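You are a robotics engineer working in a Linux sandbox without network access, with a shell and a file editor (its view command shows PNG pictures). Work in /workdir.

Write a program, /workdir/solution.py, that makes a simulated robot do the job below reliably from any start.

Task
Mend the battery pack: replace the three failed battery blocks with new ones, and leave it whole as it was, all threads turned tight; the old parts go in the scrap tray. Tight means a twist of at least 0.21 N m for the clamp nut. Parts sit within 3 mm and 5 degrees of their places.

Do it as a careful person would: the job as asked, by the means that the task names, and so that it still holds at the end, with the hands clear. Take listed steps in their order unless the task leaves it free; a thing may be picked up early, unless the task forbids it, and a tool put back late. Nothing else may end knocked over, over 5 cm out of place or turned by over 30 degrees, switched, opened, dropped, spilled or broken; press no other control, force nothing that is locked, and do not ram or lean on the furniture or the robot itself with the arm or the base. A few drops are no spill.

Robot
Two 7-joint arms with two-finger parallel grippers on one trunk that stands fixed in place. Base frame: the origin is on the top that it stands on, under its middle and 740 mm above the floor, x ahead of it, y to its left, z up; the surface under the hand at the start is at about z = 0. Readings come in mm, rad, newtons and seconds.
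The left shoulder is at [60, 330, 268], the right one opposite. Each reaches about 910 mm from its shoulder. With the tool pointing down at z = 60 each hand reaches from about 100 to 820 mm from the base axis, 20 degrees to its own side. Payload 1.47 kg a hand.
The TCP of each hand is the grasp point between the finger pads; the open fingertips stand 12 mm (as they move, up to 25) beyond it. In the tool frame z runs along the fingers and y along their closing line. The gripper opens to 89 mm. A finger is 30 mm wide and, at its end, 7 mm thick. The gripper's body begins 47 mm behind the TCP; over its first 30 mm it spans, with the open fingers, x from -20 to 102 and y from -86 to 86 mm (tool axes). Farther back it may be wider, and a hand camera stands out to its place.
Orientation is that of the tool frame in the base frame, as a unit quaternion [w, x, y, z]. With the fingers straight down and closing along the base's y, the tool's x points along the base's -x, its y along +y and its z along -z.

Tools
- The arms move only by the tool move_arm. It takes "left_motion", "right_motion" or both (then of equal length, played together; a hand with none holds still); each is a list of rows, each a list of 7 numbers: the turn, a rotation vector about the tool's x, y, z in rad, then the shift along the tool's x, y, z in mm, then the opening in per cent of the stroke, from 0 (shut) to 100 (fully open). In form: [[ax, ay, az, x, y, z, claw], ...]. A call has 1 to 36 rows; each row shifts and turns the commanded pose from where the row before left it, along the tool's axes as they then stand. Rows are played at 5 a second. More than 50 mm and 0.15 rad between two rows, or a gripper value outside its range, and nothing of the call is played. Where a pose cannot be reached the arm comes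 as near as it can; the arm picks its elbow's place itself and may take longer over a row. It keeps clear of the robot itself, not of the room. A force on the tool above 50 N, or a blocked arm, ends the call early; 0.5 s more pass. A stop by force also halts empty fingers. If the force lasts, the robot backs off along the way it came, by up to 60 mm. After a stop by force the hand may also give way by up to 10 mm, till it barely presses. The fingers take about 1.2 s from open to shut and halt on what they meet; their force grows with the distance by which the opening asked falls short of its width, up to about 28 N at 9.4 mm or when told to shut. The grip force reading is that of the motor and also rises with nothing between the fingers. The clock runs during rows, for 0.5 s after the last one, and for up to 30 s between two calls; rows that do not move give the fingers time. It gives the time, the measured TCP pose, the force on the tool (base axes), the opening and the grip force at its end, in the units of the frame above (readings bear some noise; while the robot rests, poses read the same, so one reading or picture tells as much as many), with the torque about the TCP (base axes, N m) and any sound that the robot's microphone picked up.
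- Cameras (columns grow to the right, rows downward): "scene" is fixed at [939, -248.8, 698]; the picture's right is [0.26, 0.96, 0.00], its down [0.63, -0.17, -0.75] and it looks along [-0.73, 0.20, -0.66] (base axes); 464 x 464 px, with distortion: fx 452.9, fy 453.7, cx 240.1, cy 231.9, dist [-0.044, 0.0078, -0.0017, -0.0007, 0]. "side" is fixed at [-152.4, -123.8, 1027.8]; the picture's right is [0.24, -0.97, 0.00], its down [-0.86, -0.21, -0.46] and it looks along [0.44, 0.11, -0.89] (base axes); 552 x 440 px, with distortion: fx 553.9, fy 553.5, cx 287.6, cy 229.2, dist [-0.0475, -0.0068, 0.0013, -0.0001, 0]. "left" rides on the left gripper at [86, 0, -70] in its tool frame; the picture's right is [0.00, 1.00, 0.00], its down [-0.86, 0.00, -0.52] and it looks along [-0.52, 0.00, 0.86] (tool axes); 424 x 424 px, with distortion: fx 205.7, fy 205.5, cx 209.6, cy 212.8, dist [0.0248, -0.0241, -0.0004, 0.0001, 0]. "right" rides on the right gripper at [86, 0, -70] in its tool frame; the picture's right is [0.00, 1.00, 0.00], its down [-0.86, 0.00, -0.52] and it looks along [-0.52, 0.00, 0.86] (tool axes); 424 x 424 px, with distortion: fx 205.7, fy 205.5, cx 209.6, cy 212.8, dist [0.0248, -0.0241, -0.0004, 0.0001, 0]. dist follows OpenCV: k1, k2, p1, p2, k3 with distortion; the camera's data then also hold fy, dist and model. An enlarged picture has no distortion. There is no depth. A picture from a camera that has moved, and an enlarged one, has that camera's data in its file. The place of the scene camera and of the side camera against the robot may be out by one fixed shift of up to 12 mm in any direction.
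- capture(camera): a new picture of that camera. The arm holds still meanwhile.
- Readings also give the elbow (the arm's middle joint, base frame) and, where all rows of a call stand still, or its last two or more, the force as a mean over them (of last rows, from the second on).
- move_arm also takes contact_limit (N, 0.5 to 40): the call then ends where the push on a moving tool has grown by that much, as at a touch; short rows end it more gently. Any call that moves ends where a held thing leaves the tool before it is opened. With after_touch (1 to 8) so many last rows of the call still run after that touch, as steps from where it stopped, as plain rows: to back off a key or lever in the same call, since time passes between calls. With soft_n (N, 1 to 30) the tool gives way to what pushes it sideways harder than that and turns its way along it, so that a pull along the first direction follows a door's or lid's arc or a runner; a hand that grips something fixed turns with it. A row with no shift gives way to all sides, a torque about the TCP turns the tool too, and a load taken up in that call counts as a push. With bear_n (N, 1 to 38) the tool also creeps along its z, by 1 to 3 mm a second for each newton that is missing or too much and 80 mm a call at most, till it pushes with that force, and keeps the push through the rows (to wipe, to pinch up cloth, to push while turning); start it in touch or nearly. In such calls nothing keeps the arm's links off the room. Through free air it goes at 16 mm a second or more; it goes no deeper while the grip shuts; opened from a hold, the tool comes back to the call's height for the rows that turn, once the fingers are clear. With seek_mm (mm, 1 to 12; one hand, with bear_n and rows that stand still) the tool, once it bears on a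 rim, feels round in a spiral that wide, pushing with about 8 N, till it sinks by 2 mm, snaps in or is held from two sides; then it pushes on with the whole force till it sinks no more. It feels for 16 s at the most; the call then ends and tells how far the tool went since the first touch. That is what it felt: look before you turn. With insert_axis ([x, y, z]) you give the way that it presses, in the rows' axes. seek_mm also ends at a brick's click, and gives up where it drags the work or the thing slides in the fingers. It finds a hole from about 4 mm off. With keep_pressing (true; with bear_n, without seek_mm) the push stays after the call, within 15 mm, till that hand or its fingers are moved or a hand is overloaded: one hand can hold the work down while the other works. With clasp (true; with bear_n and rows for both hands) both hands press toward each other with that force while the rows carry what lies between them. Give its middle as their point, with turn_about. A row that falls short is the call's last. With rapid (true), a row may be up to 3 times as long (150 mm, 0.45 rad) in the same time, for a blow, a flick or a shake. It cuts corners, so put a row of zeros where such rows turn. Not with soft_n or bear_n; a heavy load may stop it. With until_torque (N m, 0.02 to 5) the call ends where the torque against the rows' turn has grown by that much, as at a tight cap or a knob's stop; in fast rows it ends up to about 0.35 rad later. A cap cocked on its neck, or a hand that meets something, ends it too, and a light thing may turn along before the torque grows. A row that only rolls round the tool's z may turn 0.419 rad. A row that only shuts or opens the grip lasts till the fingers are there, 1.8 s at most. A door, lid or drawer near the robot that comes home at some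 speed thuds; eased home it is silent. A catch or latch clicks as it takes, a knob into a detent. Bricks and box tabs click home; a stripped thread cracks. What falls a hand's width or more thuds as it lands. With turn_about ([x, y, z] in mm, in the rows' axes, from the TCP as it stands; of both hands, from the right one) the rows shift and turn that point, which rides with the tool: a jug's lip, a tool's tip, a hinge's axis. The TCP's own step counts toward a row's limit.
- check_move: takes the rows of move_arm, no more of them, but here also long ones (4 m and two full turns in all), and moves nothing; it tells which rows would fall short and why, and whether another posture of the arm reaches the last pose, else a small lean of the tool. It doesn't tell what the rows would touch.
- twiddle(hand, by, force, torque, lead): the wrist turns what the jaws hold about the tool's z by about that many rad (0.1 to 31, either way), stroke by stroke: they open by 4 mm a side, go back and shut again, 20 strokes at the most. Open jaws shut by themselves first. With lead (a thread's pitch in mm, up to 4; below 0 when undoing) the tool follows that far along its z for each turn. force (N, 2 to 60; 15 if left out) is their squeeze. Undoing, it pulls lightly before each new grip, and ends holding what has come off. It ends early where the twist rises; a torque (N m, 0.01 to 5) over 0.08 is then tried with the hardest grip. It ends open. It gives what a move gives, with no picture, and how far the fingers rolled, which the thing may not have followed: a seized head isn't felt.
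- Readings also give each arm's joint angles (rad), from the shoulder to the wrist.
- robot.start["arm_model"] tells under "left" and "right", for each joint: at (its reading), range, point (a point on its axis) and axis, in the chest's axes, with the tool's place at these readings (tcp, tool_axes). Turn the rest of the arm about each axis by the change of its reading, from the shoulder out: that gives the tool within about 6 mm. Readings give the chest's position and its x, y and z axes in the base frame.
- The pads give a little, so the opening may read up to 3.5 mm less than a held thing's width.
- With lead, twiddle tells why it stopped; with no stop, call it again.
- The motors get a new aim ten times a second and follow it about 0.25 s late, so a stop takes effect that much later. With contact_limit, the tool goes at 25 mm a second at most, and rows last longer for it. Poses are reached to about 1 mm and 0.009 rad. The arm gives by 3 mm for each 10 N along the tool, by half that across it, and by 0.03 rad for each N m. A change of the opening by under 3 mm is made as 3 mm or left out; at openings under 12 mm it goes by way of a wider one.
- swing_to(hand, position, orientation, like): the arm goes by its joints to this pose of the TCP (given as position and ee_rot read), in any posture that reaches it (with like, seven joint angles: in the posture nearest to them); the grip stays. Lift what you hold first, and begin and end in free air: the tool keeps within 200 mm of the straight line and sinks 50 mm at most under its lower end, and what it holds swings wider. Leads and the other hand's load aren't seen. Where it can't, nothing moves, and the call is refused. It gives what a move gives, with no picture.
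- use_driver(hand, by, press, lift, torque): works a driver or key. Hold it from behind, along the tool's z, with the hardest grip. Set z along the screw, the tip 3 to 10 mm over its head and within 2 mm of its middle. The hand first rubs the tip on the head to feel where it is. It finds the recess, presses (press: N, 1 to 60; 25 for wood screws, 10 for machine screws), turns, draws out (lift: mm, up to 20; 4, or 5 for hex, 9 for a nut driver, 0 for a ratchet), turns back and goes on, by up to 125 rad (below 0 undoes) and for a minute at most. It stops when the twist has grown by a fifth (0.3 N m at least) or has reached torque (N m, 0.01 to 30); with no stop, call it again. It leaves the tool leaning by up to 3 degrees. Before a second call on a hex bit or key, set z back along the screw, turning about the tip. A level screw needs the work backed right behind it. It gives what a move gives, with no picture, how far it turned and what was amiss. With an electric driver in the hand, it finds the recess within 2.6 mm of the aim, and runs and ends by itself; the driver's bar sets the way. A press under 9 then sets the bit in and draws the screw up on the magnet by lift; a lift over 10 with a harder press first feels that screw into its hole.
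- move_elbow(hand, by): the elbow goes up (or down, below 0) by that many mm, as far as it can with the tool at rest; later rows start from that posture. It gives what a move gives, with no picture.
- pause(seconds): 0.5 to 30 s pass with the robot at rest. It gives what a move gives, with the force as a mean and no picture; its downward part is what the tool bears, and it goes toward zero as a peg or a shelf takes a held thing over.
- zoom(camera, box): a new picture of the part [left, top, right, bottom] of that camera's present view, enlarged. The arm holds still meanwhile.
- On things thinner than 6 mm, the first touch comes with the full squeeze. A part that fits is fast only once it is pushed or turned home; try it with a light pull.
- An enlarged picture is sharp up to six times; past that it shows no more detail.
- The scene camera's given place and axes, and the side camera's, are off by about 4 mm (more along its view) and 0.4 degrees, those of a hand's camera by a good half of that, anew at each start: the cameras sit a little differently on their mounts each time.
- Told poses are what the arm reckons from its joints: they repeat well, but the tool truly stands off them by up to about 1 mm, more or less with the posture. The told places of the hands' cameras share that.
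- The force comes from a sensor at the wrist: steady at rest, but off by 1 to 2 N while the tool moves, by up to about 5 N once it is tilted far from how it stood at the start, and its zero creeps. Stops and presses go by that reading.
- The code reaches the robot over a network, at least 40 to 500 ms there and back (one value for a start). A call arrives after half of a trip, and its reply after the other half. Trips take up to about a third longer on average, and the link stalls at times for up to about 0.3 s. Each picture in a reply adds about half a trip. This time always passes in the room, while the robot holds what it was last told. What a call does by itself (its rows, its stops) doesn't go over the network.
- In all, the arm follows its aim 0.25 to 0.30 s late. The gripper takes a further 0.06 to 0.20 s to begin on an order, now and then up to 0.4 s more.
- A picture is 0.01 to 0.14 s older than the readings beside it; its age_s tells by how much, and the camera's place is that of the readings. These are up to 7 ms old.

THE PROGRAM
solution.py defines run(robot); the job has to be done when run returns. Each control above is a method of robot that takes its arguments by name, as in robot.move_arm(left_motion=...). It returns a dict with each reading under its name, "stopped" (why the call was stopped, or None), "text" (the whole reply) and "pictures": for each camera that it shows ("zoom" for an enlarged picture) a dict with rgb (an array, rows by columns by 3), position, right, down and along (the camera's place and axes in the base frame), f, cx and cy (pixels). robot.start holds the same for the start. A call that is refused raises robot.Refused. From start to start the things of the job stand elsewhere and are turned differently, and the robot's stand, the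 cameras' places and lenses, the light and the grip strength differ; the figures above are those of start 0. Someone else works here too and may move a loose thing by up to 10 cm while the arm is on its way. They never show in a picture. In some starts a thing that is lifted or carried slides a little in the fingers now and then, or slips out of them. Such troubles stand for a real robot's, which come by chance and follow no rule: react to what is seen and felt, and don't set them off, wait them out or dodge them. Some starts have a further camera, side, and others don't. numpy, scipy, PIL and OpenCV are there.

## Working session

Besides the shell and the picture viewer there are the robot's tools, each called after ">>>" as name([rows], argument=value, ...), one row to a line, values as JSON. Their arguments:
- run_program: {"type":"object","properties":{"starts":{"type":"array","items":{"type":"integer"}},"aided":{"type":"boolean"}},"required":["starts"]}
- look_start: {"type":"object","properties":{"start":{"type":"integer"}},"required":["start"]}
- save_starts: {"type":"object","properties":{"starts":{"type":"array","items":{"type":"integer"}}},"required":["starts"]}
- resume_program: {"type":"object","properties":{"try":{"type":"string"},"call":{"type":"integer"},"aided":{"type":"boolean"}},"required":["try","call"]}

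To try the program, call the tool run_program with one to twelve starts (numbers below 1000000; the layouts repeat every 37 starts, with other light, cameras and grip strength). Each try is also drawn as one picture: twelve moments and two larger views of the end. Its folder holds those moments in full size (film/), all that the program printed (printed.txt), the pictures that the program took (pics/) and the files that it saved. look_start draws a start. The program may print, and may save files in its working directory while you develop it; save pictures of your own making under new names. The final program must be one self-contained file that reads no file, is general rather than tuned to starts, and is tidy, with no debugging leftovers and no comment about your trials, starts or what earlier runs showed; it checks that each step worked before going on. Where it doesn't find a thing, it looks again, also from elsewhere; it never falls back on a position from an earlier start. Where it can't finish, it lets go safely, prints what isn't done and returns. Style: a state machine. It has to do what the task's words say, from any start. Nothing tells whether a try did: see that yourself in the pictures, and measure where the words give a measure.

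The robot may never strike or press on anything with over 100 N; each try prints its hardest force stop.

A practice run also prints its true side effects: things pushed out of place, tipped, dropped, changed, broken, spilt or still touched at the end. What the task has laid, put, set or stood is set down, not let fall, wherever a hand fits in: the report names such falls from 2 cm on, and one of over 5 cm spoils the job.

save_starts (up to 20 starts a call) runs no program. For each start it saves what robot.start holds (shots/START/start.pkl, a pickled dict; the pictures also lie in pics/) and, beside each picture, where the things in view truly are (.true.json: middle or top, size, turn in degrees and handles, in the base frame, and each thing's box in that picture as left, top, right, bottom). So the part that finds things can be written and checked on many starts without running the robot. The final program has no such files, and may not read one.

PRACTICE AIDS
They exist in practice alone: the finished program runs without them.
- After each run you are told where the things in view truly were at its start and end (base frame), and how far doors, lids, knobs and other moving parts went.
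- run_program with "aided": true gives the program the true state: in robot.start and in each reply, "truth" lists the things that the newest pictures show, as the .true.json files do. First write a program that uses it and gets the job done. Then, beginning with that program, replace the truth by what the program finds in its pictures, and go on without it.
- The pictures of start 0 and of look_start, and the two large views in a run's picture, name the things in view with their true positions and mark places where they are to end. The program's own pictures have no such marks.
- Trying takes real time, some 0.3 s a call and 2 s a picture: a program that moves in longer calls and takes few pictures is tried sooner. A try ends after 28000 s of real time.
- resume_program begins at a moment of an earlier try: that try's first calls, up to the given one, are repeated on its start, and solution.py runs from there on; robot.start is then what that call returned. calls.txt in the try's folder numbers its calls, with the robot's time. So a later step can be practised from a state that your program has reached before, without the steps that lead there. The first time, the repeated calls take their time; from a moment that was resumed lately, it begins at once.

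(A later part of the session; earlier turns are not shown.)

```bash
cd /workdir && cat src/d_arm.py src/e_bench.py
```

```text
# ---------------------------------------------------------------- moving

SLIDE = 14.0    # how far a part may have slid down in the fingers


class Trouble(Exception):
    """A step did not go as it should."""


class Slip(Trouble):
    """A part fell out of the fingers."""


class Blocked(Trouble):
    """An arm did not get to a pose."""


class Arm:
    """One arm with its gripper and camera. It keeps track of the commanded pose, since rows are relative to it."""

    STROKE = 88.8       # mm of opening at 100 per cent
    WRIST = 145.0       # degrees that the last joint is turned either way when screwing
    PLAIN = (0, -31, -12, 119, -6, 90, 0)       # joint angles with the elbow up and the hand high, straight ahead

    def __init__(self, robot, side):
        self.robot, self.side, self.name = robot, side, f'{side} arm'
        self.sign = 1 if side == 'left' else -1
        self.readings = dict(robot.start)
        self.joints, self.first_pose = robot.start['arm_model'][side], self.pose
        self.shoulder = np.array(self.joints['point'][0][:2])
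        self.lens = View(robot.start['pictures'][side])
        self.camera_on_tool = inv(self.pose) @ self.lens.told
        self.mount = np.eye(4)          # correction of the camera's told place
        self.pack = None                # the pack's pose as this arm reckons it
        self.parked = False
        self.barred = []                # poses that it did not get to
        self.popped = False             # a bus bar was heard to come off its pins
        self.aim, self.landings = self.pose, 0
        self.opening = self.width
        self.grip = None                # the grip that it has on a part, or is about to take
        self.load, self.held = None, None   # the part in the fingers and its pose in the tool frame

    def read(self, name):
        return self.readings[f'{self.side}_{name}']

    @property
    def pose(self):
        w, x, y, z = self.read('ee_rot')
        T = np.eye(4)
        T[:3, :3] = Rotation.from_quat([x, y, z, w]).as_matrix()
        T[:3, 3] = self.read('position')
        return T

    @property
    def width(self):
        return float(self.read('width'))

    @property
    def angles(self):
        return np.degrees(self.read('joint angles'))

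    @property
    def wrist(self):
        return self.angles[6]

    @property
    def contorted(self):
        """Whether the shoulder or the wrist has turned over, which takes the joints to their stops."""
        return abs(self.angles[[2, 4]]).max() > 90 or self.angles[5] < 5

    def posed(self, angles):
        """The tool's pose at some joint angles."""
        T = np.eye(4)
        for angle, at, point, axis in zip(angles, *(self.joints[key] for key in ('at', 'point', 'axis'))):
            pivot = pose(*np.add(point, self.readings['chest position']))
            T = T @ pivot @ twist([0, 0, 0, *np.multiply(axis, angle - np.degrees(at))]) @ inv(pivot)
        return T @ self.first_pose

    def bearing(self, T):
        return np.degrees(np.arctan2(T[..., 1, 3] - self.shoulder[1], T[..., 0, 3] - self.shoulder[0]))

    def reach(self, T):
        """The level vector from the shoulder to the wrist with the tool at T."""
        return (T @ (*WRIST_POINT, 1))[..., :2] - self.shoulder

    def span(self, T):
        return np.linalg.norm(self.reach(T), axis=-1)

    def strain(self, T):
        """Prices a pose of the tool. Fingers that point away from the shoulder may make the wrist turn over."""
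        lean, outward = 1 + T[..., 2, 2], (T[..., :2, 2] * self.reach(T)).sum(-1) / (self.span(T) + 1)
        return abs(self.span(T) - 415) * (0.04 + 0.5 * lean) + 15 * lean + 100 * np.maximum(outward - 0.25, 0)

    def winding(self, T):
        """How far the wrist is turned from its lower stop with the tool at T; it cannot pass 0 or 360."""
        return (self.sign * (heading(T) - self.bearing(T)) + 5) % 360 - 5

    def upright(self, x, y, z, winding):
        """The tool pointing down at a place, with the wrist wound so far."""
        return pose(x, y, z, self.bearing(pose(x, y)) + self.sign * winding) @ DOWN

    def takes(self, T):
        """Whether a pose of the tool lies within the arm's range and the wrist's."""
        return within_lean(T) and 20 < self.winding(T) < 335 and 130 < self.span(T) < 700

    def hull(self):
        """Points on the hand and on what it holds, also where that may have slid to, in the tool frame."""
        points = gripper_points(round(max(self.width, self.opening)))
        if self.load is None:
            return points
        load = apply(self.held, self.load.model.skin[:200, :3])
        return np.r_[points, load, load + (0, 0, SLIDE - 4)]

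    # -- paths

    def back(self, T, distance):
        """The tool's pose after backing off: straight up with a load, else along its pads."""
        return backed(T, distance) if self.load is None else raised(T, distance)

    def line(self, target, step=40.0, start=None):
        """Poses in a straight line to a target that is turned but little."""
        start = self.aim if start is None else start
        whole = untwist(inv(start) @ target)
        count = int(max(np.linalg.norm(whole[:3]) / step, np.linalg.norm(whole[3:]) / 8) + 0.999)
        return [start @ twist(whole * k / count) for k in range(1, count + 1)]

    def sweep(self, start, end, turning):
        """Poses from start to end that keep off the shoulder and the wrist's stops.

        The hand turns during the stretch of the way given as turning.
        """
        share = np.linspace(0, 1, 401)[:, None]
        points = start[:3, 3] + share * (end[:3, 3] - start[:3, 3])
        offsets = points[:, :2] - self.shoulder
        radius = np.linalg.norm(offsets, axis=1, keepdims=True)
        least = np.minimum(radius[0] + share * (radius[-1] - radius[0]), 260)
        points[:, :2] = self.shoulder + offsets * np.maximum(least / radius, 1)
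        w0, w1 = self.wrist + 180 + wrap(self.winding(start) - self.wrist - 180), self.winding(end)
        lean0, lean1 = (untwist(inv(pose(yaw=heading(T)) @ DOWN) @ T)[3:] for T in (start, end))
        turn = ramp(share, *turning)
        bearing = np.degrees(np.unwrap(np.arctan2(offsets[:, 1], offsets[:, 0])))[:, None]
        path = np.c_[points, bearing + self.sign * (w0 + turn * (w1 - w0)), lean0 + turn * (lean1 - lean0)]
        steps = np.diff(path, axis=0)
        effort = np.maximum(np.linalg.norm(steps[:, :3], axis=1) / 42, np.linalg.norm(steps[:, 3:], axis=1) / 8)
        effort = np.r_[0, np.cumsum(effort + 1e-9)]
        marks = np.linspace(0, effort[-1], int(effort[-1]) + 2)[1:]
        return [pose(*p[:4]) @ DOWN @ twist([0, 0, 0, *p[4:]])
                for p in np.transpose([np.interp(marks, effort, column) for column in path.T])]

    def progress(self, poses):
        """The pose on a path that is nearest to the measured one: there a stop leaves the commanded pose."""
        nearest = []
        for a, b in zip(poses, poses[1:]):
            row, done = untwist(inv(a) @ b), untwist(inv(a) @ self.pose)
            part = row * np.clip(row @ done / (row @ row + 1e-9), -1, 1)
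            nearest.append((np.linalg.norm(done - part), a @ twist(part)))
        return min(nearest, key=lambda pair: pair[0])[1]

    def rows(self, poses):
        """Rows through the poses. The arm takes them rounded, so each makes up for what the last left out."""
        claw, at, rows = min(100.0, 100 * self.opening / self.STROKE), self.aim, []
        for T in poses:
            step = untwist(inv(at) @ T)
            turn, shift = np.radians(step[3:]).round(4), step[:3].round(1)
            rows.append([*turn.tolist(), *shift.tolist(), float(claw)])
            at = at @ twist([*shift, *np.degrees(turn)])
        return rows

    def reaches(self, poses):
        """Whether the arm can follow these poses from where it is."""
        if any(alike(T, barred, 40, 20) for T, barred in product(poses, self.barred)):
            return False
        stride = len(poses) // 36 + 1
        rows = self.rows(poses[(len(poses) - 1) % stride::stride])
        return 'fall short' not in self.robot.check_move(**{self.side + '_motion': rows})['text']

    # -- motions

    def play(self, poses, **options):
        """Moves through the poses. Tells whether a limit among the options ended the move early."""
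        for first in range(0, len(poses), 36):
            chunk = poses[first:first + 36]
            reply = self.robot.move_arm(**{self.side + '_motion': self.rows(chunk)}, **options)
            self.readings, self.parked = reply, False
            self.popped |= self.heard('pop')
            short = 'out of reach' in reply['text'] or reply['stopped'] and not options
            if short:
                self.aim, self.landings = self.pose, 0
            else:
                self.aim = self.progress([self.aim] + chunk) if reply['stopped'] else chunk[-1]
            if self.load is not None and (self.width < 6 or 'left the tool' in reply['text']):
                part = self.unload('astray')
                part.lost, part.fell, self.aim, self.landings = True, True, self.pose, 0
                raise Slip(f'the {part.name} slipped out of the fingers')
            if short:
                self.barred += [self.pose] if reply['stopped'] and 'leant' in reply['text'] else []
                raise Blocked(f'the {self.name} did not get there')
            if reply['stopped']:
                return True
        return False

    def fly(self, poses):
        """Moves through free air, where the measured pose tells how well the commanded one is known."""
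        if poses is None:
            raise Trouble(f'there is no way for the {self.name}')
        if poses:
            self.play(poses)
            self.landings += 1
            error = untwist(inv(self.aim) @ self.pose)
            self.aim = self.aim @ twist(error / (1 if abs(error).max() > 2.5 else min(self.landings, 6)))

    def feel(self, target, limit, step=8.0):
        """Moves in a line until the push grows by limit N; tells whether it did."""
        return self.play(self.line(target, step), contact_limit=limit)

    def bear(self, poses, force):
        """Moves through the poses while it pushes along the tool with a force."""
        self.play(poses, bear_n=force)
        self.aim, self.landings = self.pose, 0

    def lift_elbow(self):
        """Brings the elbow back up if it has drifted to the side."""
        if abs(np.sin(np.radians(self.angles[1:3])).prod()) > 0.2:
            self.readings = self.robot.move_elbow(hand=self.side, by=300)

    def swing(self, way):
        """Moves through a row of joint angles, in stretches so short that the tool cannot swing wide."""
        stretch = np.cumsum(abs(np.diff(way, axis=0)).max(1)) // 45
        for angles in way[1:][np.diff(stretch, append=-1) != 0]:
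            T = self.posed(angles)
            x, y, z, w = Rotation.from_matrix(T[:3, :3]).as_quat().tolist()
            with suppress(self.robot.Refused):
                self.readings = self.robot.swing_to(hand=self.side, position=T[:3, 3].tolist(),
                                                    orientation=[w, x, y, z], like=np.radians(angles).tolist())
        self.aim, self.landings, self.parked = self.pose, 0, False

    def hold(self, part, T):
        """Counts a part at the pose T as held. The fingers centre it and square it up."""
        off = untwist(inv(self.pose) @ T @ self.grip.pose)
        self.load, self.held = part, twist(off * (1, 0, 1, 0, 1, 0)) @ inv(self.grip.pose)
        part.place, part.fell = 'hand', False

    def unload(self, place):
        part, self.load = self.load, None
        part.place, part.pose = place, self.pose @ self.held
        return part

    def heard(self, sound):
        return any(sound in line for line in self.readings['text'].splitlines() if 'heard' in line)

    def set_fingers(self, opening):
        self.opening = opening
        self.play([self.aim])

    def room(self, way):
        """Degrees that the wrist can still turn clockwise (way 1) or back (way -1), as seen from above."""
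        return self.WRIST + self.sign * way * self.wrist

    def spin(self, start, axis, angle, lead=0.0, step=23.5, **options):
        """Turns clockwise from a pose about an upright axis, sinking by lead a turn.

        Gives the angle turned, and whether a limit ended the turn.
        """
        wrist, pivot = self.wrist, pose(*axis)
        poses = [pivot @ pose(z=-lead * a / 360, yaw=-a) @ inv(pivot) @ start
                 for a in np.linspace(0, angle, int(abs(angle) / step) + 2)]
        stopped = self.play(self.line(start, 5) + poses[1:], **options)
        rough = self.sign * (wrist - self.wrist)
        return rough + wrap(heading(start) - heading(self.pose) - rough), stopped

    # -- pictures

    def look(self, focus=None, at_load=False):
        """A picture from the hand's camera, enlarged round the points of focus if there are any."""
        height, width = self.lens.open.shape
        side = width
        if focus is not None:
            pixels = self.lens.project(focus, self.pose @ self.camera_on_tool @ self.mount)[0]
            low, high = pixels.min(0).clip(0, width), pixels.max(0).clip(0, width)
            side = int(max((high - low).max() * 1.1 + 24, width / 5.5))
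        if side < 0.85 * width:
            left, top = (int(v) for v in ((low + high - side) / 2).clip(0, (width - side, height - side)))
            picture = self.robot.zoom(camera=self.side, box=[left, top, left + side, top + side])['pictures']['zoom']
        else:
            picture = self.robot.capture(camera=self.side)['pictures'][self.side]
        cover = gripper_solids(self.width)
        if self.load is not None and not at_load:
            load = apply(self.held, self.load.model.corners * (1.03, 1.15, 1))
            cover.append(np.r_[load, load + (0, 0, SLIDE - 4)])
        return View(picture, self.mount, [apply(self.pose, solid) for solid in cover])


# ---------------------------------------------------------------- the bench

SAFE_HEIGHT = 80.0      # above whatever may stand on the table unseen


class Part:
    """A thing on the bench. Its place is 'pack', 'table', 'tray', 'hand' or, if it lies any other way, 'astray'."""

    def __init__(self, name, model, home=None):
        self.name, self.model = name, model
        self.place, self.pose = None if home is None else 'pack', None
        self.home = np.eye(4) if home is None else home     # where it belongs, in the pack's frame
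        self.lost = True        # it has to be looked for
        self.arm = None         # the arm that takes it off the pack
        self.spot = None        # room on the table that is kept for it
        self.fast = True        # turned tight, or snapped home
        self.fell = False       # it came to lie where it does by slipping out of the fingers
        self.tries = 0          # to take it from there
        self.failures = []      # grips that did not work


def gap(points, things):
    """How far each point is from the nearest of some things, given as (model, pose); below 0 inside."""
    gaps = np.full(points.shape[:-1], 150.0)
    for model, T in things:
        local = apply(inv(T), points)
        apart = outside(abs(local - model.centre) - model.half)
        near = apart < np.minimum(gaps, 20)
        apart[near] = model.gap(local[near])
        gaps = np.minimum(gaps, apart)
    return gaps


def clearance(tool, points, things):
    """The least gap that points on the tool have on its way in to a pose."""
    return gap(np.array([apply(backed(tool, way), points) for way in (0, 12, 30, 60, 110)]), things).min()


def best_opening(tool, width, things):
    """The opening that leaves the fingers most room round a part that is among the things, as (room, opening)."""
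    openings = [round(width + extra, 1) for extra in (3.4, 6, 11, 20)]
    return max(((min(clearance(tool, gripper_points(opening), things), 9), opening) for opening in openings),
               key=lambda choice: choice[0])


class Bench:
    """What stands on the table, for keeping clear of it and for finding room and grips."""

    CELL = 5.0

    def __init__(self, parts, arms):
        self.parts = parts
        self.fixtures = [(COLUMN, pose(*at)) for at in ((0, 0), *(arm.shoulder for arm in arms))]
        self.floor = grid((350, 0), (350, 650), self.CELL, 0)
        self.bare = np.zeros(self.floor.shape[:2])      # room to anything unknown, and half that to the top's edge
        self.top = np.array([[0, -650], [700, 650]])    # limits of the table top

    def chart(self, views, pack):
        """Maps the table top, the leaflet that leans behind the pack and whatever else lies about.

        Beyond the top's sides there may be walls.
        """
        maps = mosaic(views, ('table', 'white'), self.floor)[0]
        table = cv2.blur(maps['table'], (3, 3)) > 0.5
        inner = self.floor[distance_transform_edt(np.pad(table, 1))[1:-1, 1:-1] > 4, :2]
        self.top = np.array([inner.min(0) - 15, inner.max(0) + 15])
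        self.fixtures += [(WALL, pose(350, side * (max(side * edge, 540) + 120 + WALL.half[1])))
                          for side, edge in zip((-1, 1), self.top[:, 1])]
        paper = self.floor[cv2.morphologyEx(np.uint8(maps['white'] > 0.5), cv2.MORPH_OPEN, np.ones((3, 7))) > 0]
        paper = paper[(paper[:, 0] > pack[0, 3] + 75) & (abs(paper[:, 1] - pack[1, 3]) < 400)]
        feet = []
        for yaw in range(-30, 31) if len(paper) else ():
            x, y, _ = apply(pose(yaw=-yaw), paper).T
            foot = y[x < x.min() + 10]
            feet.append((len(foot), pose(yaw=yaw) @ pose(x.min(), (foot.min() + foot.max()) / 2, pitch=22)))
        if feet:
            self.fixtures.append((LEAFLET, max(feet, key=lambda foot: foot[0])[1] @ pose(LEAFLET.half[0], 0, -80)))
        odd = np.max([view.sample(view.open * (1 - view.expect(self.things(), self.top).known),
                                  view.project(self.floor)[0]) for view in views], 0) > 0.5
        odd = cv2.morphologyEx(np.uint8(odd & ~table), cv2.MORPH_OPEN, np.ones((3, 3))) > 0
        on_top = ((self.floor[..., :2] > inner.min(0)) & (self.floor[..., :2] < inner.max(0))).all(-1)
        self.bare = self.CELL * np.minimum(distance_transform_edt(~odd), distance_transform_edt(on_top) / 2)

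    def things(self, *skip):
        """The model and pose of all that is known, but for the parts and places to skip."""
        return self.fixtures + [(part.model, part.pose) for part in self.parts
                                if not part.lost and part not in skip and part.place not in (*skip, 'hand')]

    def contents(self, holder):
        """A part and, if it is the pack or the tray, all that is in it."""
        return [part for part in self.parts
                if part is holder or holder.model in (PACK, TRAY) and part.place == holder.place]

    def shift(self, holder, T):
        """Takes note that a part stands at T, with all that is in it."""
        move = T @ inv(holder.pose)
        for part in self.contents(holder):
            part.pose = move @ part.pose

    def grasps(self, part, T, arms, rank):
        """Ways to take a part that lies at T, the best first, as (arm, grip, opening); rank prices an arm and grip."""
        things = self.things(part) + [(part.model, T)]

        def priced(grips):
            for (number, grip), arm in product(enumerate(grips), arms):
                tool = T @ grip.pose
                if tool[2, 2] < -0.5 and arm.takes(tool):
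                    failed = sum(alike(grip.pose, other.pose, 12, 25) for other in part.failures)
                    cost = (rank(arm, grip) + grip.cost + 60 * failed + arm.strain(tool)
                            + abs(arm.winding(tool) - arm.winding(arm.aim)) / 60)
                    yield cost, (grip.cost, number, arm.side), arm, grip, None

        queue = [(45, (), None, None, None), *priced(part.model.usual_grips)]
        heapify(queue)
        while queue:
            cost, key, arm, grip, opening = heappop(queue)
            if arm is None:
                for entry in priced(part.model.other_grips):
                    heappush(queue, (entry[0] + cost, *entry[1:]))
            elif opening is not None:
                yield arm, grip, opening
            else:
                tool = T @ grip.pose
                points = apply(tool, gripper_points(round(grip.width + 3.4, 1)))
                if points[:, 2].min() > 1.5 and gap(points, things).min() > -0.8:
                    room, opening = best_opening(tool, grip.width, things)
                    low = apply(tool, gripper_points(opening))[:, 2].min()
                    if room > -0.8 and low > 1.5:
                        heappush(queue, (cost + 60 / (room + 1.2) + 10 / low, key, arm, grip, opening))

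    def free_spots(self, arm, part, rest, grip, tray=None):
        """Poses in which an arm can lay a part on the bare table or in the tray, as (cost, pose), the best first.

        Room that is kept for other parts comes last.
        """
        things = self.things(part)
        if tray:
            floor = grid((0, 0), TRAY.half[:2], self.CELL, 0)
            layouts = [(0, raised(tray.pose, TRAY_FLOOR), floor, (TRAY.half - 4 - abs(floor))[..., :2].min(-1),
                        self.things(part, tray))]
        else:
            kept = [(other.model, other.spot) for other in self.parts if other is not part and other.spot is not None]
            layouts = [(toll, np.eye(4), self.floor, self.bare, others)
                       for toll, others in ((0, things + kept), (200, things))[:1 + bool(kept)]]
        half = abs(apply(rest, part.model.corners)).max(0)[:2]
        offsets = grid((0, 0), (half.max() + 10,) * 2, self.CELL, 0)
        hand = gripper_points(round(part.model.width + 11))
        hull = np.r_[hand, apply(inv(grip), part.model.skin[:200, :3])]
        for toll, frame, floor, bare, others in layouts:
            places, spots = apply(frame, floor), {}
            room = np.float32(np.min([bare, *(gap(places + (0, 0, z), others) for z in (8, 45))], 0))
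            for yaw in range(0, 360, 90 if tray else 15):
                margin = cv2.erode(room, np.uint8((abs(offsets @ pose(yaw=yaw)[:3, :3])[..., :2] <= half + 1).all(-1)))
                tools = np.tile(frame @ pose(yaw=yaw) @ rest @ grip, (*margin.shape, 1, 1))
                tools[..., :3, 3] += places - frame[:3, 3]
                span, winding = arm.span(tools), arm.winding(tools)
                cost = (toll + np.linalg.norm(places - part.pose[:3, 3], axis=-1) / 20 + arm.strain(tools)
                        + abs(winding - arm.winding(part.pose @ grip)) / 30 + np.maximum(-arm.sign * places[..., 1], 0) / 4
                        - (np.linalg.norm(floor, axis=-1) / 2 if tray else np.minimum(margin, 50)))
                usable = (margin > 12) & (span > (160 if tray else 235)) & (span < 600) & (abs(winding - 180) < 140)
                for i, j in sorted(np.argwhere(usable), key=lambda at: -cost[at[0], at[1]]):
                    spots[yaw, i // 10, j // 10] = cost[i, j], *floor[i, j], yaw
            for cost, *spot in sorted(spots.values()):
                T = frame @ pose(*spot) @ rest
                if clearance(T @ grip, hull, others) > 10 and (not tray or clearance(T @ grip, hand, things) > 1):
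                    yield cost, T

    def unwinding(self, arm):
        """Joint angles that lead to the plain posture: of all joints at once or with the wrist first or last."""
        def room(way):
            points = np.array([apply(arm.posed(angles), hull) for angles in way])
            return min(gap(points, self.things()).min(), points[..., 2].min() - SAFE_HEIGHT)

        hull, share, wrist = arm.hull(), np.linspace(0, 1, 41)[:, None], np.arange(7) > 3
        return max((arm.angles + ramp(share, begin, begin + length) * (arm.PLAIN - arm.angles)
                    for begin, length in ((0, 1), (wrist / 2, 0.5), (~wrist / 2, 0.5))), key=room)

    def hover(self, arm, T):
        """The nearest pose back from T at which the hand can move sideways."""
        ways, hull = np.arange(0, 200, 6.0), arm.hull()
        points = np.array([apply(arm.back(T, way), hull) for way in ways])
        gaps = gap(points, self.things()).min(1)
        blocked = (gaps < min(12, gaps[-1] - 1)) | (points[..., 2].min(1) < SAFE_HEIGHT)
        return arm.back(T, ways[blocked].max(initial=-6) + 6)

    def route(self, arm, target):
        """Poses to a target in free air: up as far as needed, across, and down. None if there is no way."""
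        hull, things, ends = arm.hull(), self.things(), (arm.aim, target)
        margin = min(8, *(gap(apply(T, hull), things).min() - 1 for T in ends))
        lowest = max(max(T[2, 3], SAFE_HEIGHT + T[2, 3] - apply(T, hull)[:, 2].min()) for T in ends)
        for height, turning in product(np.arange(lowest, lowest + 330, 20), ((0, 1), (0, 0.4), (0.6, 1))):
            start, end = (raised(T, height - T[2, 3]) for T in ends)
            way = arm.sweep(start, end, turning)
            points = np.array([apply(T, hull) for T in way])
            if points[..., 2].min() > SAFE_HEIGHT - 8 and gap(points, things).min() > margin:
                return arm.line(start) + way + arm.line(target, start=end)
        return None
```

```bash
cd /workdir && cat src/f_hands.py
```

```text
# ---------------------------------------------------------------- handling

# How far each freedom of a pose may be off before a fit: x, y, z, roll, pitch, yaw.
STANDING, END_SEEN = (5, 5, 0.01, 0.01, 0.01, 4), (0.1, 5, 0.7, 0.01, 0.01, 2)
LYING, IN_HAND, MOUNT = (3, 3, 3, 3, 3, 3), (0.2, 0.5, 4, 0.1, 0.1, 0.5), (3, 3, 4, 0.3, 0.3, 0.3)
GOOD_FIT = 0.45
SNUG, ENOUGH, TIGHT = 0.15, 0.27, 0.36      # twists, in N m
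# Shifts of a part along and across itself, and of its ends in a turn, that are tried when it does not go in.
NUDGES = ((0, 0, 0), (1.1, 0, 0), (-1.1, 0, 0), (0, 1.1, 0), (0, -1.1, 0), (0, 0, 1), (0, 0, -1),
          *product((1.1, -1.1), (1.1, -1.1), (0,)), (2.3, 0, 0), (-2.3, 0, 0))


class Hands:
    """The skills that the steps of the job are made of. One arm works at a time; the other is parked."""

    def __init__(self, robot, pack, parts):
        self.pack = pack
        self.arms = [Arm(robot, side) for side in ('left', 'right')]
        self.bench = Bench(parts, self.arms)

    # -- getting about

    def unwind(self):
        """Takes the working arm up, and back into the plain posture."""
        arm = self.arm
        with suppress(Blocked):
            arm.fly(arm.line(raised(arm.aim, max(600 - apply(arm.aim, WRIST_POINT)[2], 0))))
        arm.swing(self.bench.unwinding(arm))

    def route(self, target):
        """Poses to a target in free air, once the working arm is in a posture to set out from."""
        if self.arm.contorted and self.arm.load is None:
            self.unwind()
        self.arm.lift_elbow()
        return self.bench.route(self.arm, target)

    def travel(self, target):
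        self.arm.fly(self.route(target))

    def approach(self, T):
        self.travel(self.bench.hover(self.arm, T))

    def rise(self):
        self.arm.fly(self.arm.line(self.bench.hover(self.arm, self.arm.aim), 12))

    def park(self, arm):
        """Takes an arm out of the other's way, to its own side."""
        for _ in range(2):
            if not arm.parked:
                self.arm = arm
                self.travel(arm.upright(330, arm.sign * 500, 380, np.clip(arm.winding(arm.aim), 60, 300)))
                arm.lift_elbow()
                arm.parked = not arm.contorted

    def use(self, arm):
        self.park(self.arms[arm is self.arms[0]])
        self.arm = arm
        if arm.pack is not None:
            self.bench.shift(self.pack, arm.pack)

    def nearest(self, T):
        return min(self.arms, key=lambda arm: arm.span(T))

    def can_go(self, T):
        """Whether the working arm gets to a pose, coming from above."""
        above = self.bench.hover(self.arm, T)
        route = self.route(above)
        return route is not None and self.arm.reaches(route + self.arm.line(T, 20, above))

    def first_reachable(self, choices):
        """The first of some (arm, tool pose, opening, choice) that can be reached; that arm is then the working one."""
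        missed = []
        for arm, tool, opening, choice in choices:
            if len(missed) > 24:
                break
            if not any(other is arm and alike(T, tool, 70, 14) for other, T in missed):
                self.use(arm)
                arm.opening = opening
                if self.can_go(tool):
                    return choice
                missed.append((arm, tool))
        return None

    def advance(self, target, slack, overshoot=0.0, rim=0.0):
        """Goes in to a pose from above, feeling its way; tells whether it came within slack mm of it.

        From the height of a rim on it goes slowly, and it pushes harder only once it is past that.
        """
        arm = self.arm
        way = (arm.back(target, 1) - target)[:3, 3]
        above, end = arm.back(target, (arm.aim - target)[:3, 3] @ way), arm.back(target, -overshoot)
        if not alike(arm.aim, above, 0.15, 0.1):
            arm.fly(arm.line(above))
        slow = arm.back(target, rim + 3) if rim else end
        arm.play(arm.line(slow, 8) + arm.line(end, 1.8, slow), contact_limit=4)
        if slack <= (arm.pose - target)[:3, 3] @ way < (rim - 4 if rim else np.inf):
            arm.feel(end, 9, 2 if rim else 8)
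        return (arm.pose - target)[:3, 3] @ way < slack

    # -- looking

    def look(self, focus, *skip):
        return self.arm.look(focus).expect(self.bench.things(*skip), self.bench.top)

    def orbit(self, centre, height, aside, focus, turn):
        """Views from all round a place, as far as the arm gets there."""
        arm, views = self.arm, []
        windings = np.array([30, 120, 210, 300]) + turn % 30
        for winding in windings[::-1 if arm.winding(arm.aim) > 180 else 1]:
            x, y = apply(arm.upright(*centre, 0, winding), (aside, 0, 0))[:2]
            offset = np.array([max(x, 210), y]) - arm.shoulder
            x, y = arm.shoulder + offset * np.clip(np.linalg.norm(offset), 270, 600) / np.linalg.norm(offset)
            tool = self.bench.hover(arm, arm.upright(x, y, height, winding))
            if self.can_go(tool):
                self.travel(tool)
                views.append(self.look(focus))
        return views

    def sight(self, part, spread=STANDING, strict=False):
        """Looks at a part where it is thought to be; tells whether it is there. Unless strict, its colours will do.

        Its pose is put right if it stands a little off, but in the pack it has to be in its seat.
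        """
        model, views = part.model, [self.look(apply(part.pose, part.model.corners * 1.1), part)]
        nearby = refine(views, model, np.array([part.pose] * 4), ((4, 600, 8, 8), (2, 2000, 8, 2)), True)[0]
        guesses = [(part.pose, (2, 1.5, 1))] * (part.place == 'pack') + [(part.pose, WIDE), (nearby, WIDE)]
        for T, spans in guesses if part.place != 'astray' else ():
            T, _, quality = fit(views, model, T, spread, spans)
            if quality > GOOD_FIT:
                T = levelled(T, part.pose[2, 3])
                if part.place == 'pack':
                    part.lost = not alike(T, part.pose, 3, 360)
                elif not alike(T, part.pose, 1.2, 1):
                    self.bench.shift(part, T)
                return not part.lost
        (here, area), (there, _) = (np.ravel(weigh(views, model.skin, T[None])) for T in (part.pose, nearby))
        part.lost = strict or likeness(views, model, part.pose)[0] < 0.5 or here + 0.06 * area < 0.78 * there
        return not part.lost

    def see_load(self):
        """Sees how far a block has slid down in the fingers."""
        arm, model = self.arm, self.arm.load.model
        views = [arm.look(apply(arm.pose @ arm.held, model.corners), at_load=True)]
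        T, _, quality = max((fit(views, model, arm.pose @ pose(z=slide) @ arm.held, IN_HAND, (4, 2, 1, 1))
                             for slide in (0, 4, 8, 12)), key=lambda result: result[2])
        if quality > GOOD_FIT:
            arm.held[2, 3] = (inv(arm.pose) @ T)[2, 3]

    def feel_load(self, seat, rim):
        """Lets a bar touch the posts of its seat beside its holes. That levels it and tells how far it has slid."""
        arm = self.arm
        tool = raised(seat, rim) @ pose(x=6.5) @ inv(arm.held)
        self.approach(tool)
        if not self.advance(tool, SLIDE, overshoot=4, rim=SLIDE) or (arm.pose - tool)[2, 3] < -2.5:
            raise Trouble(f'the {arm.load.name} does not meet its posts')
        arm.held = pose(z=(arm.pose - tool)[2, 3]) @ arm.held
        self.rise()

    # -- taking

    def close_in(self, part):
        """Brings the open fingers round a part, looking on the way; tells whether it stayed where it was."""
        grip, length = self.arm.grip, part.model.half[0]
        long = length > 100 and part.place != 'astray' and grip.cost == 0
        over_end = self.bench.hover(self.arm, part.pose @ grip.pose @ pose(x=length - 90))
        self.approach(over_end if long and self.can_go(over_end) else part.pose @ grip.pose)
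        if not self.sight(part):
            return False
        if long:
            self.approach(part.pose @ grip.pose)
        for way in (0,) if part.place == 'pack' or part.model.half[2] > 25 else (32, 0):
            if not self.advance(backed(part.pose @ grip.pose, way), 2.5):
                part.lost = part.place != 'pack'
                raise Trouble(f'the fingers do not get round the {part.name}')
            if part.place != 'pack' and not self.sight(part, END_SEEN if long else STANDING):
                self.rise()
                return False
        return True

    def reach_for(self, part, arms, rank):
        """Brings open fingers round a part. Where no grip fits, it is drawn into the open instead."""
        ways = self.bench.grasps(part, part.pose, arms, rank)
        grip = self.first_reachable((arm, part.pose @ grip.pose, opening, grip) for arm, grip, opening in ways)
        if grip is None:
            self.drag(part)
            return False
        self.arm.grip = grip
        try:
            return self.close_in(part)
        except Trouble:
            part.failures.append(grip)
            raise

    def squeeze(self, part):
        arm = self.arm
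        arm.set_fingers(0)
        if abs(arm.width - arm.grip.width) > (4 if arm.grip.cost == 0 else 7):
            part.lost = part.place != 'pack'
            part.failures.append(arm.grip)
            raise Trouble(f'the fingers did not close on the {part.name}')

    def pick(self, part, arms, rank):
        """Takes a part up; tells whether it has it. One that lies astray may be caught, so it is lifted gently."""
        part.tries += 1
        if not self.reach_for(part, arms, rank):
            return False
        arm, astray = self.arm, part.place == 'astray'
        self.squeeze(part)
        arm.hold(part, part.pose)
        before = arm.aim
        if astray and arm.feel(self.bench.hover(arm, before), 18):
            arm.feel(before, 10)
            self.let_go('astray')
            part.lost = True
            part.failures.append(arm.grip)
            raise Trouble(f'the {part.name} is caught')
        self.rise()
        part.tries, part.failures = 0, []
        return True

    def drag(self, part):
        """Draws a part toward open room, with shut fingertips pressed on it."""
        if part.place == 'pack':
            raise Trouble(f'no hand gets to the {part.name}')
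        things, skin, hand = self.bench.things(part), part.model.skin[:400], gripper_points(0)
        points, middle = apply(part.pose, skin[:, :3]), apply(part.pose, part.model.centre)
        tops = points[skin[:, 3:6] @ part.pose[2, :3] > 0.7 * np.linalg.norm(skin[:, 3:6], axis=1)]
        tops = tops[np.argsort(np.linalg.norm((tops - middle)[:, :2], axis=1) - tops[:, 2])[:60:4]]
        ways = ring(0, 0, 0, 50)
        rooms = gap(points + np.multiply.outer((0.1, 0.3, 0.6, 1), ways)[:, :, None], things).min(-1)
        worth = np.minimum(rooms, 30).sum(0) + 20 * np.minimum(rooms.min(0), 0) - np.hypot(*(middle + ways - (350, 0, 0)).T[:2]) / 20

        def choices():
            for way, top, yaw, arm in product(ways[np.argsort(-worth)[:3]], tops, range(0, 360, 30), self.arms):
                tool = pose(*top, yaw) @ pose(z=fingertip(0)) @ DOWN
                end = pose(*way) @ tool
                if all(arm.takes(T) and clearance(T, hand, things) > 1.5 for T in (tool, end)):
                    yield arm, tool, 0, (tool, end)

        choice = self.first_reachable(choices())
        if choice is None:
            raise Trouble(f'no hand gets to the {part.name}')
        arm, (tool, end) = self.arm, choice
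        self.approach(tool)
        part.lost = True
        if self.advance(tool, 6, overshoot=6):
            arm.bear(arm.line(raised(end, arm.aim[2, 3] - tool[2, 3]), 4), 7)
        self.rise()

    # -- placing

    def let_go(self, place, seat=None):
        """Opens the fingers as far as there is room. The part is taken to stand in a seat if one is given."""
        arm = self.arm
        part, tool = arm.unload(place), arm.aim
        if seat is not None:
            tool = pose(*(seat - part.pose)[:3, 3]) @ arm.pose
            part.pose = seat
        opening = best_opening(tool, arm.grip.width, self.bench.things())[1]
        sunk = 1.5 - apply(arm.aim, gripper_points(opening))[:, 2].min()
        arm.play(arm.line(raised(arm.aim, max(sunk, 0))))
        arm.set_fingers(opening)

    def topple(self):
        """Lets go of a bar that stands on an edge, and draws it over with the upper finger."""
        arm, way = self.arm, -self.arm.aim[:3, 2] * (1, 1, 0)
        arm.unload('astray')
        arm.opening, slid = arm.width + 3.5, pose(*16 * way / np.linalg.norm(way)) @ arm.aim
        arm.play(arm.line(slid, 2) + arm.line(raised(slid, 30), 6, slid))

    def bring_over(self, spots):
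        """Carries the load over the first of the spots that the arm gets to, and gives that spot."""
        arm = self.arm
        spot = self.first_reachable((arm, spot @ inv(arm.held), 0, spot) for spot in spots)
        if spot is None:
            raise Trouble(f'there is no room for the {arm.load.name}')
        self.approach(spot @ inv(arm.held))
        return spot

    def set_down(self, spot, place):
        """Lays the load on a spot that the hand is over. If it does not stand there as meant, it counts as lost."""
        arm, part = self.arm, self.arm.load
        if not self.advance(spot @ inv(arm.held), SLIDE, overshoot=6):
            self.bench.bare[np.linalg.norm(self.bench.floor - spot[:3, 3], axis=-1) < 40] = 0
            for other in self.bench.parts:
                near = other.place in ('table', 'tray', 'astray') and np.linalg.norm((other.pose - spot)[:2, 3]) < 250
                other.lost |= near
            raise Trouble(f'the {part.name} met something on its way down')
        if arm.grip.cost == 0:
            self.let_go(place, levelled(arm.pose @ arm.held, spot[2, 3]))
        elif part.model.nearest_rest(spot)[0] % 1:
            self.topple()
        else:
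            self.let_go('astray')
        self.rise()
        part.lost = part.place == 'astray' or not self.sight(part)

    def insert(self, goal, rim, slack, holds=lambda: True, prepare=lambda: None):
        """Brings the load down past a rim into its seat, trying round it until it goes in and holds."""
        arm = self.arm
        for along, across, turn in NUDGES:
            seat = goal @ pose(along, across, 0, np.degrees(turn / arm.load.model.half[0]))
            self.approach(seat @ inv(arm.held))
            prepare()
            if self.advance(seat @ inv(arm.held), slack, 5, rim) and holds():
                return
            self.rise()
        raise Trouble(f'the {arm.load.name} does not go into its place')

    def snaps(self):
        """Presses the load down, harder and harder; tells whether it snapped home."""
        for force in (30, 38):
            self.arm.bear([self.arm.aim] * 6, force)
            if self.arm.heard('snap'):
                return True
        return False

    def touch(self, bar):
        """Sets the shut fingertips on a bar in the pack; gives how much too high its top is."""
        arm, top = self.arm, raised(bar.pose, 2 * bar.model.half[2] + fingertip(0)) @ DOWN
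        tool = min((top, top @ pose(yaw=180)), key=lambda T: abs(arm.winding(T) - 180))
        arm.set_fingers(0)
        self.approach(tool)
        self.advance(tool, 2, overshoot=4)
        return (arm.pose - tool)[2, 3]

    # -- threads

    def regrip(self, nut, way):
        """Takes a fresh grip on a nut, with the wrist wound back for a turn clockwise (way 1) or back (way -1)."""
        arm, axis = self.arm, nut.pose[:2, 3]
        if arm.opening < NUT.width:
            arm.set_fingers(NUT.width + 9)
        arm.spin(pose(*axis, nut.pose[2, 3] + NUT.height, heading(arm.aim)) @ DOWN, axis, -way * max(arm.room(-way), 0))
        self.squeeze(nut)

    def turn(self, nut, angle, **options):
        """Turns the nut in the fingers clockwise; tells whether a limit among the options stopped it."""
        turned, stopped = self.arm.spin(self.arm.aim, nut.pose[:2, 3], angle, THREAD, **options)
        nut.pose = raised(nut.pose, -turned * THREAD / 360)
        return stopped

    def wring(self, nut, goal):
        """Turns a nut on in steps until it bears a twist at rest; gives the most that it bore."""
        arm, most = self.arm, 0.0
        for _ in range(140):
            if arm.opening > 0 or arm.room(1) < 0:
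                self.regrip(nut, 1)
            self.turn(nut, 15 if most < 0.13 else 4)
            most = max(most, arm.read('ft_torque')[2])
            if most > goal:
                break
        nut.pose = levelled(nut.pose, NUT_SEAT if most > SNUG else max(nut.pose[2, 3], NUT_SEAT))
        return most

    def on_thread(self):
        """Tries the nut in the fingers with a light pull; if it comes off, it stays lifted."""
        arm, before = self.arm, self.arm.aim
        if not arm.feel(raised(before, 6), 5, 1.5):
            return False
        arm.play([before])
        return True
```

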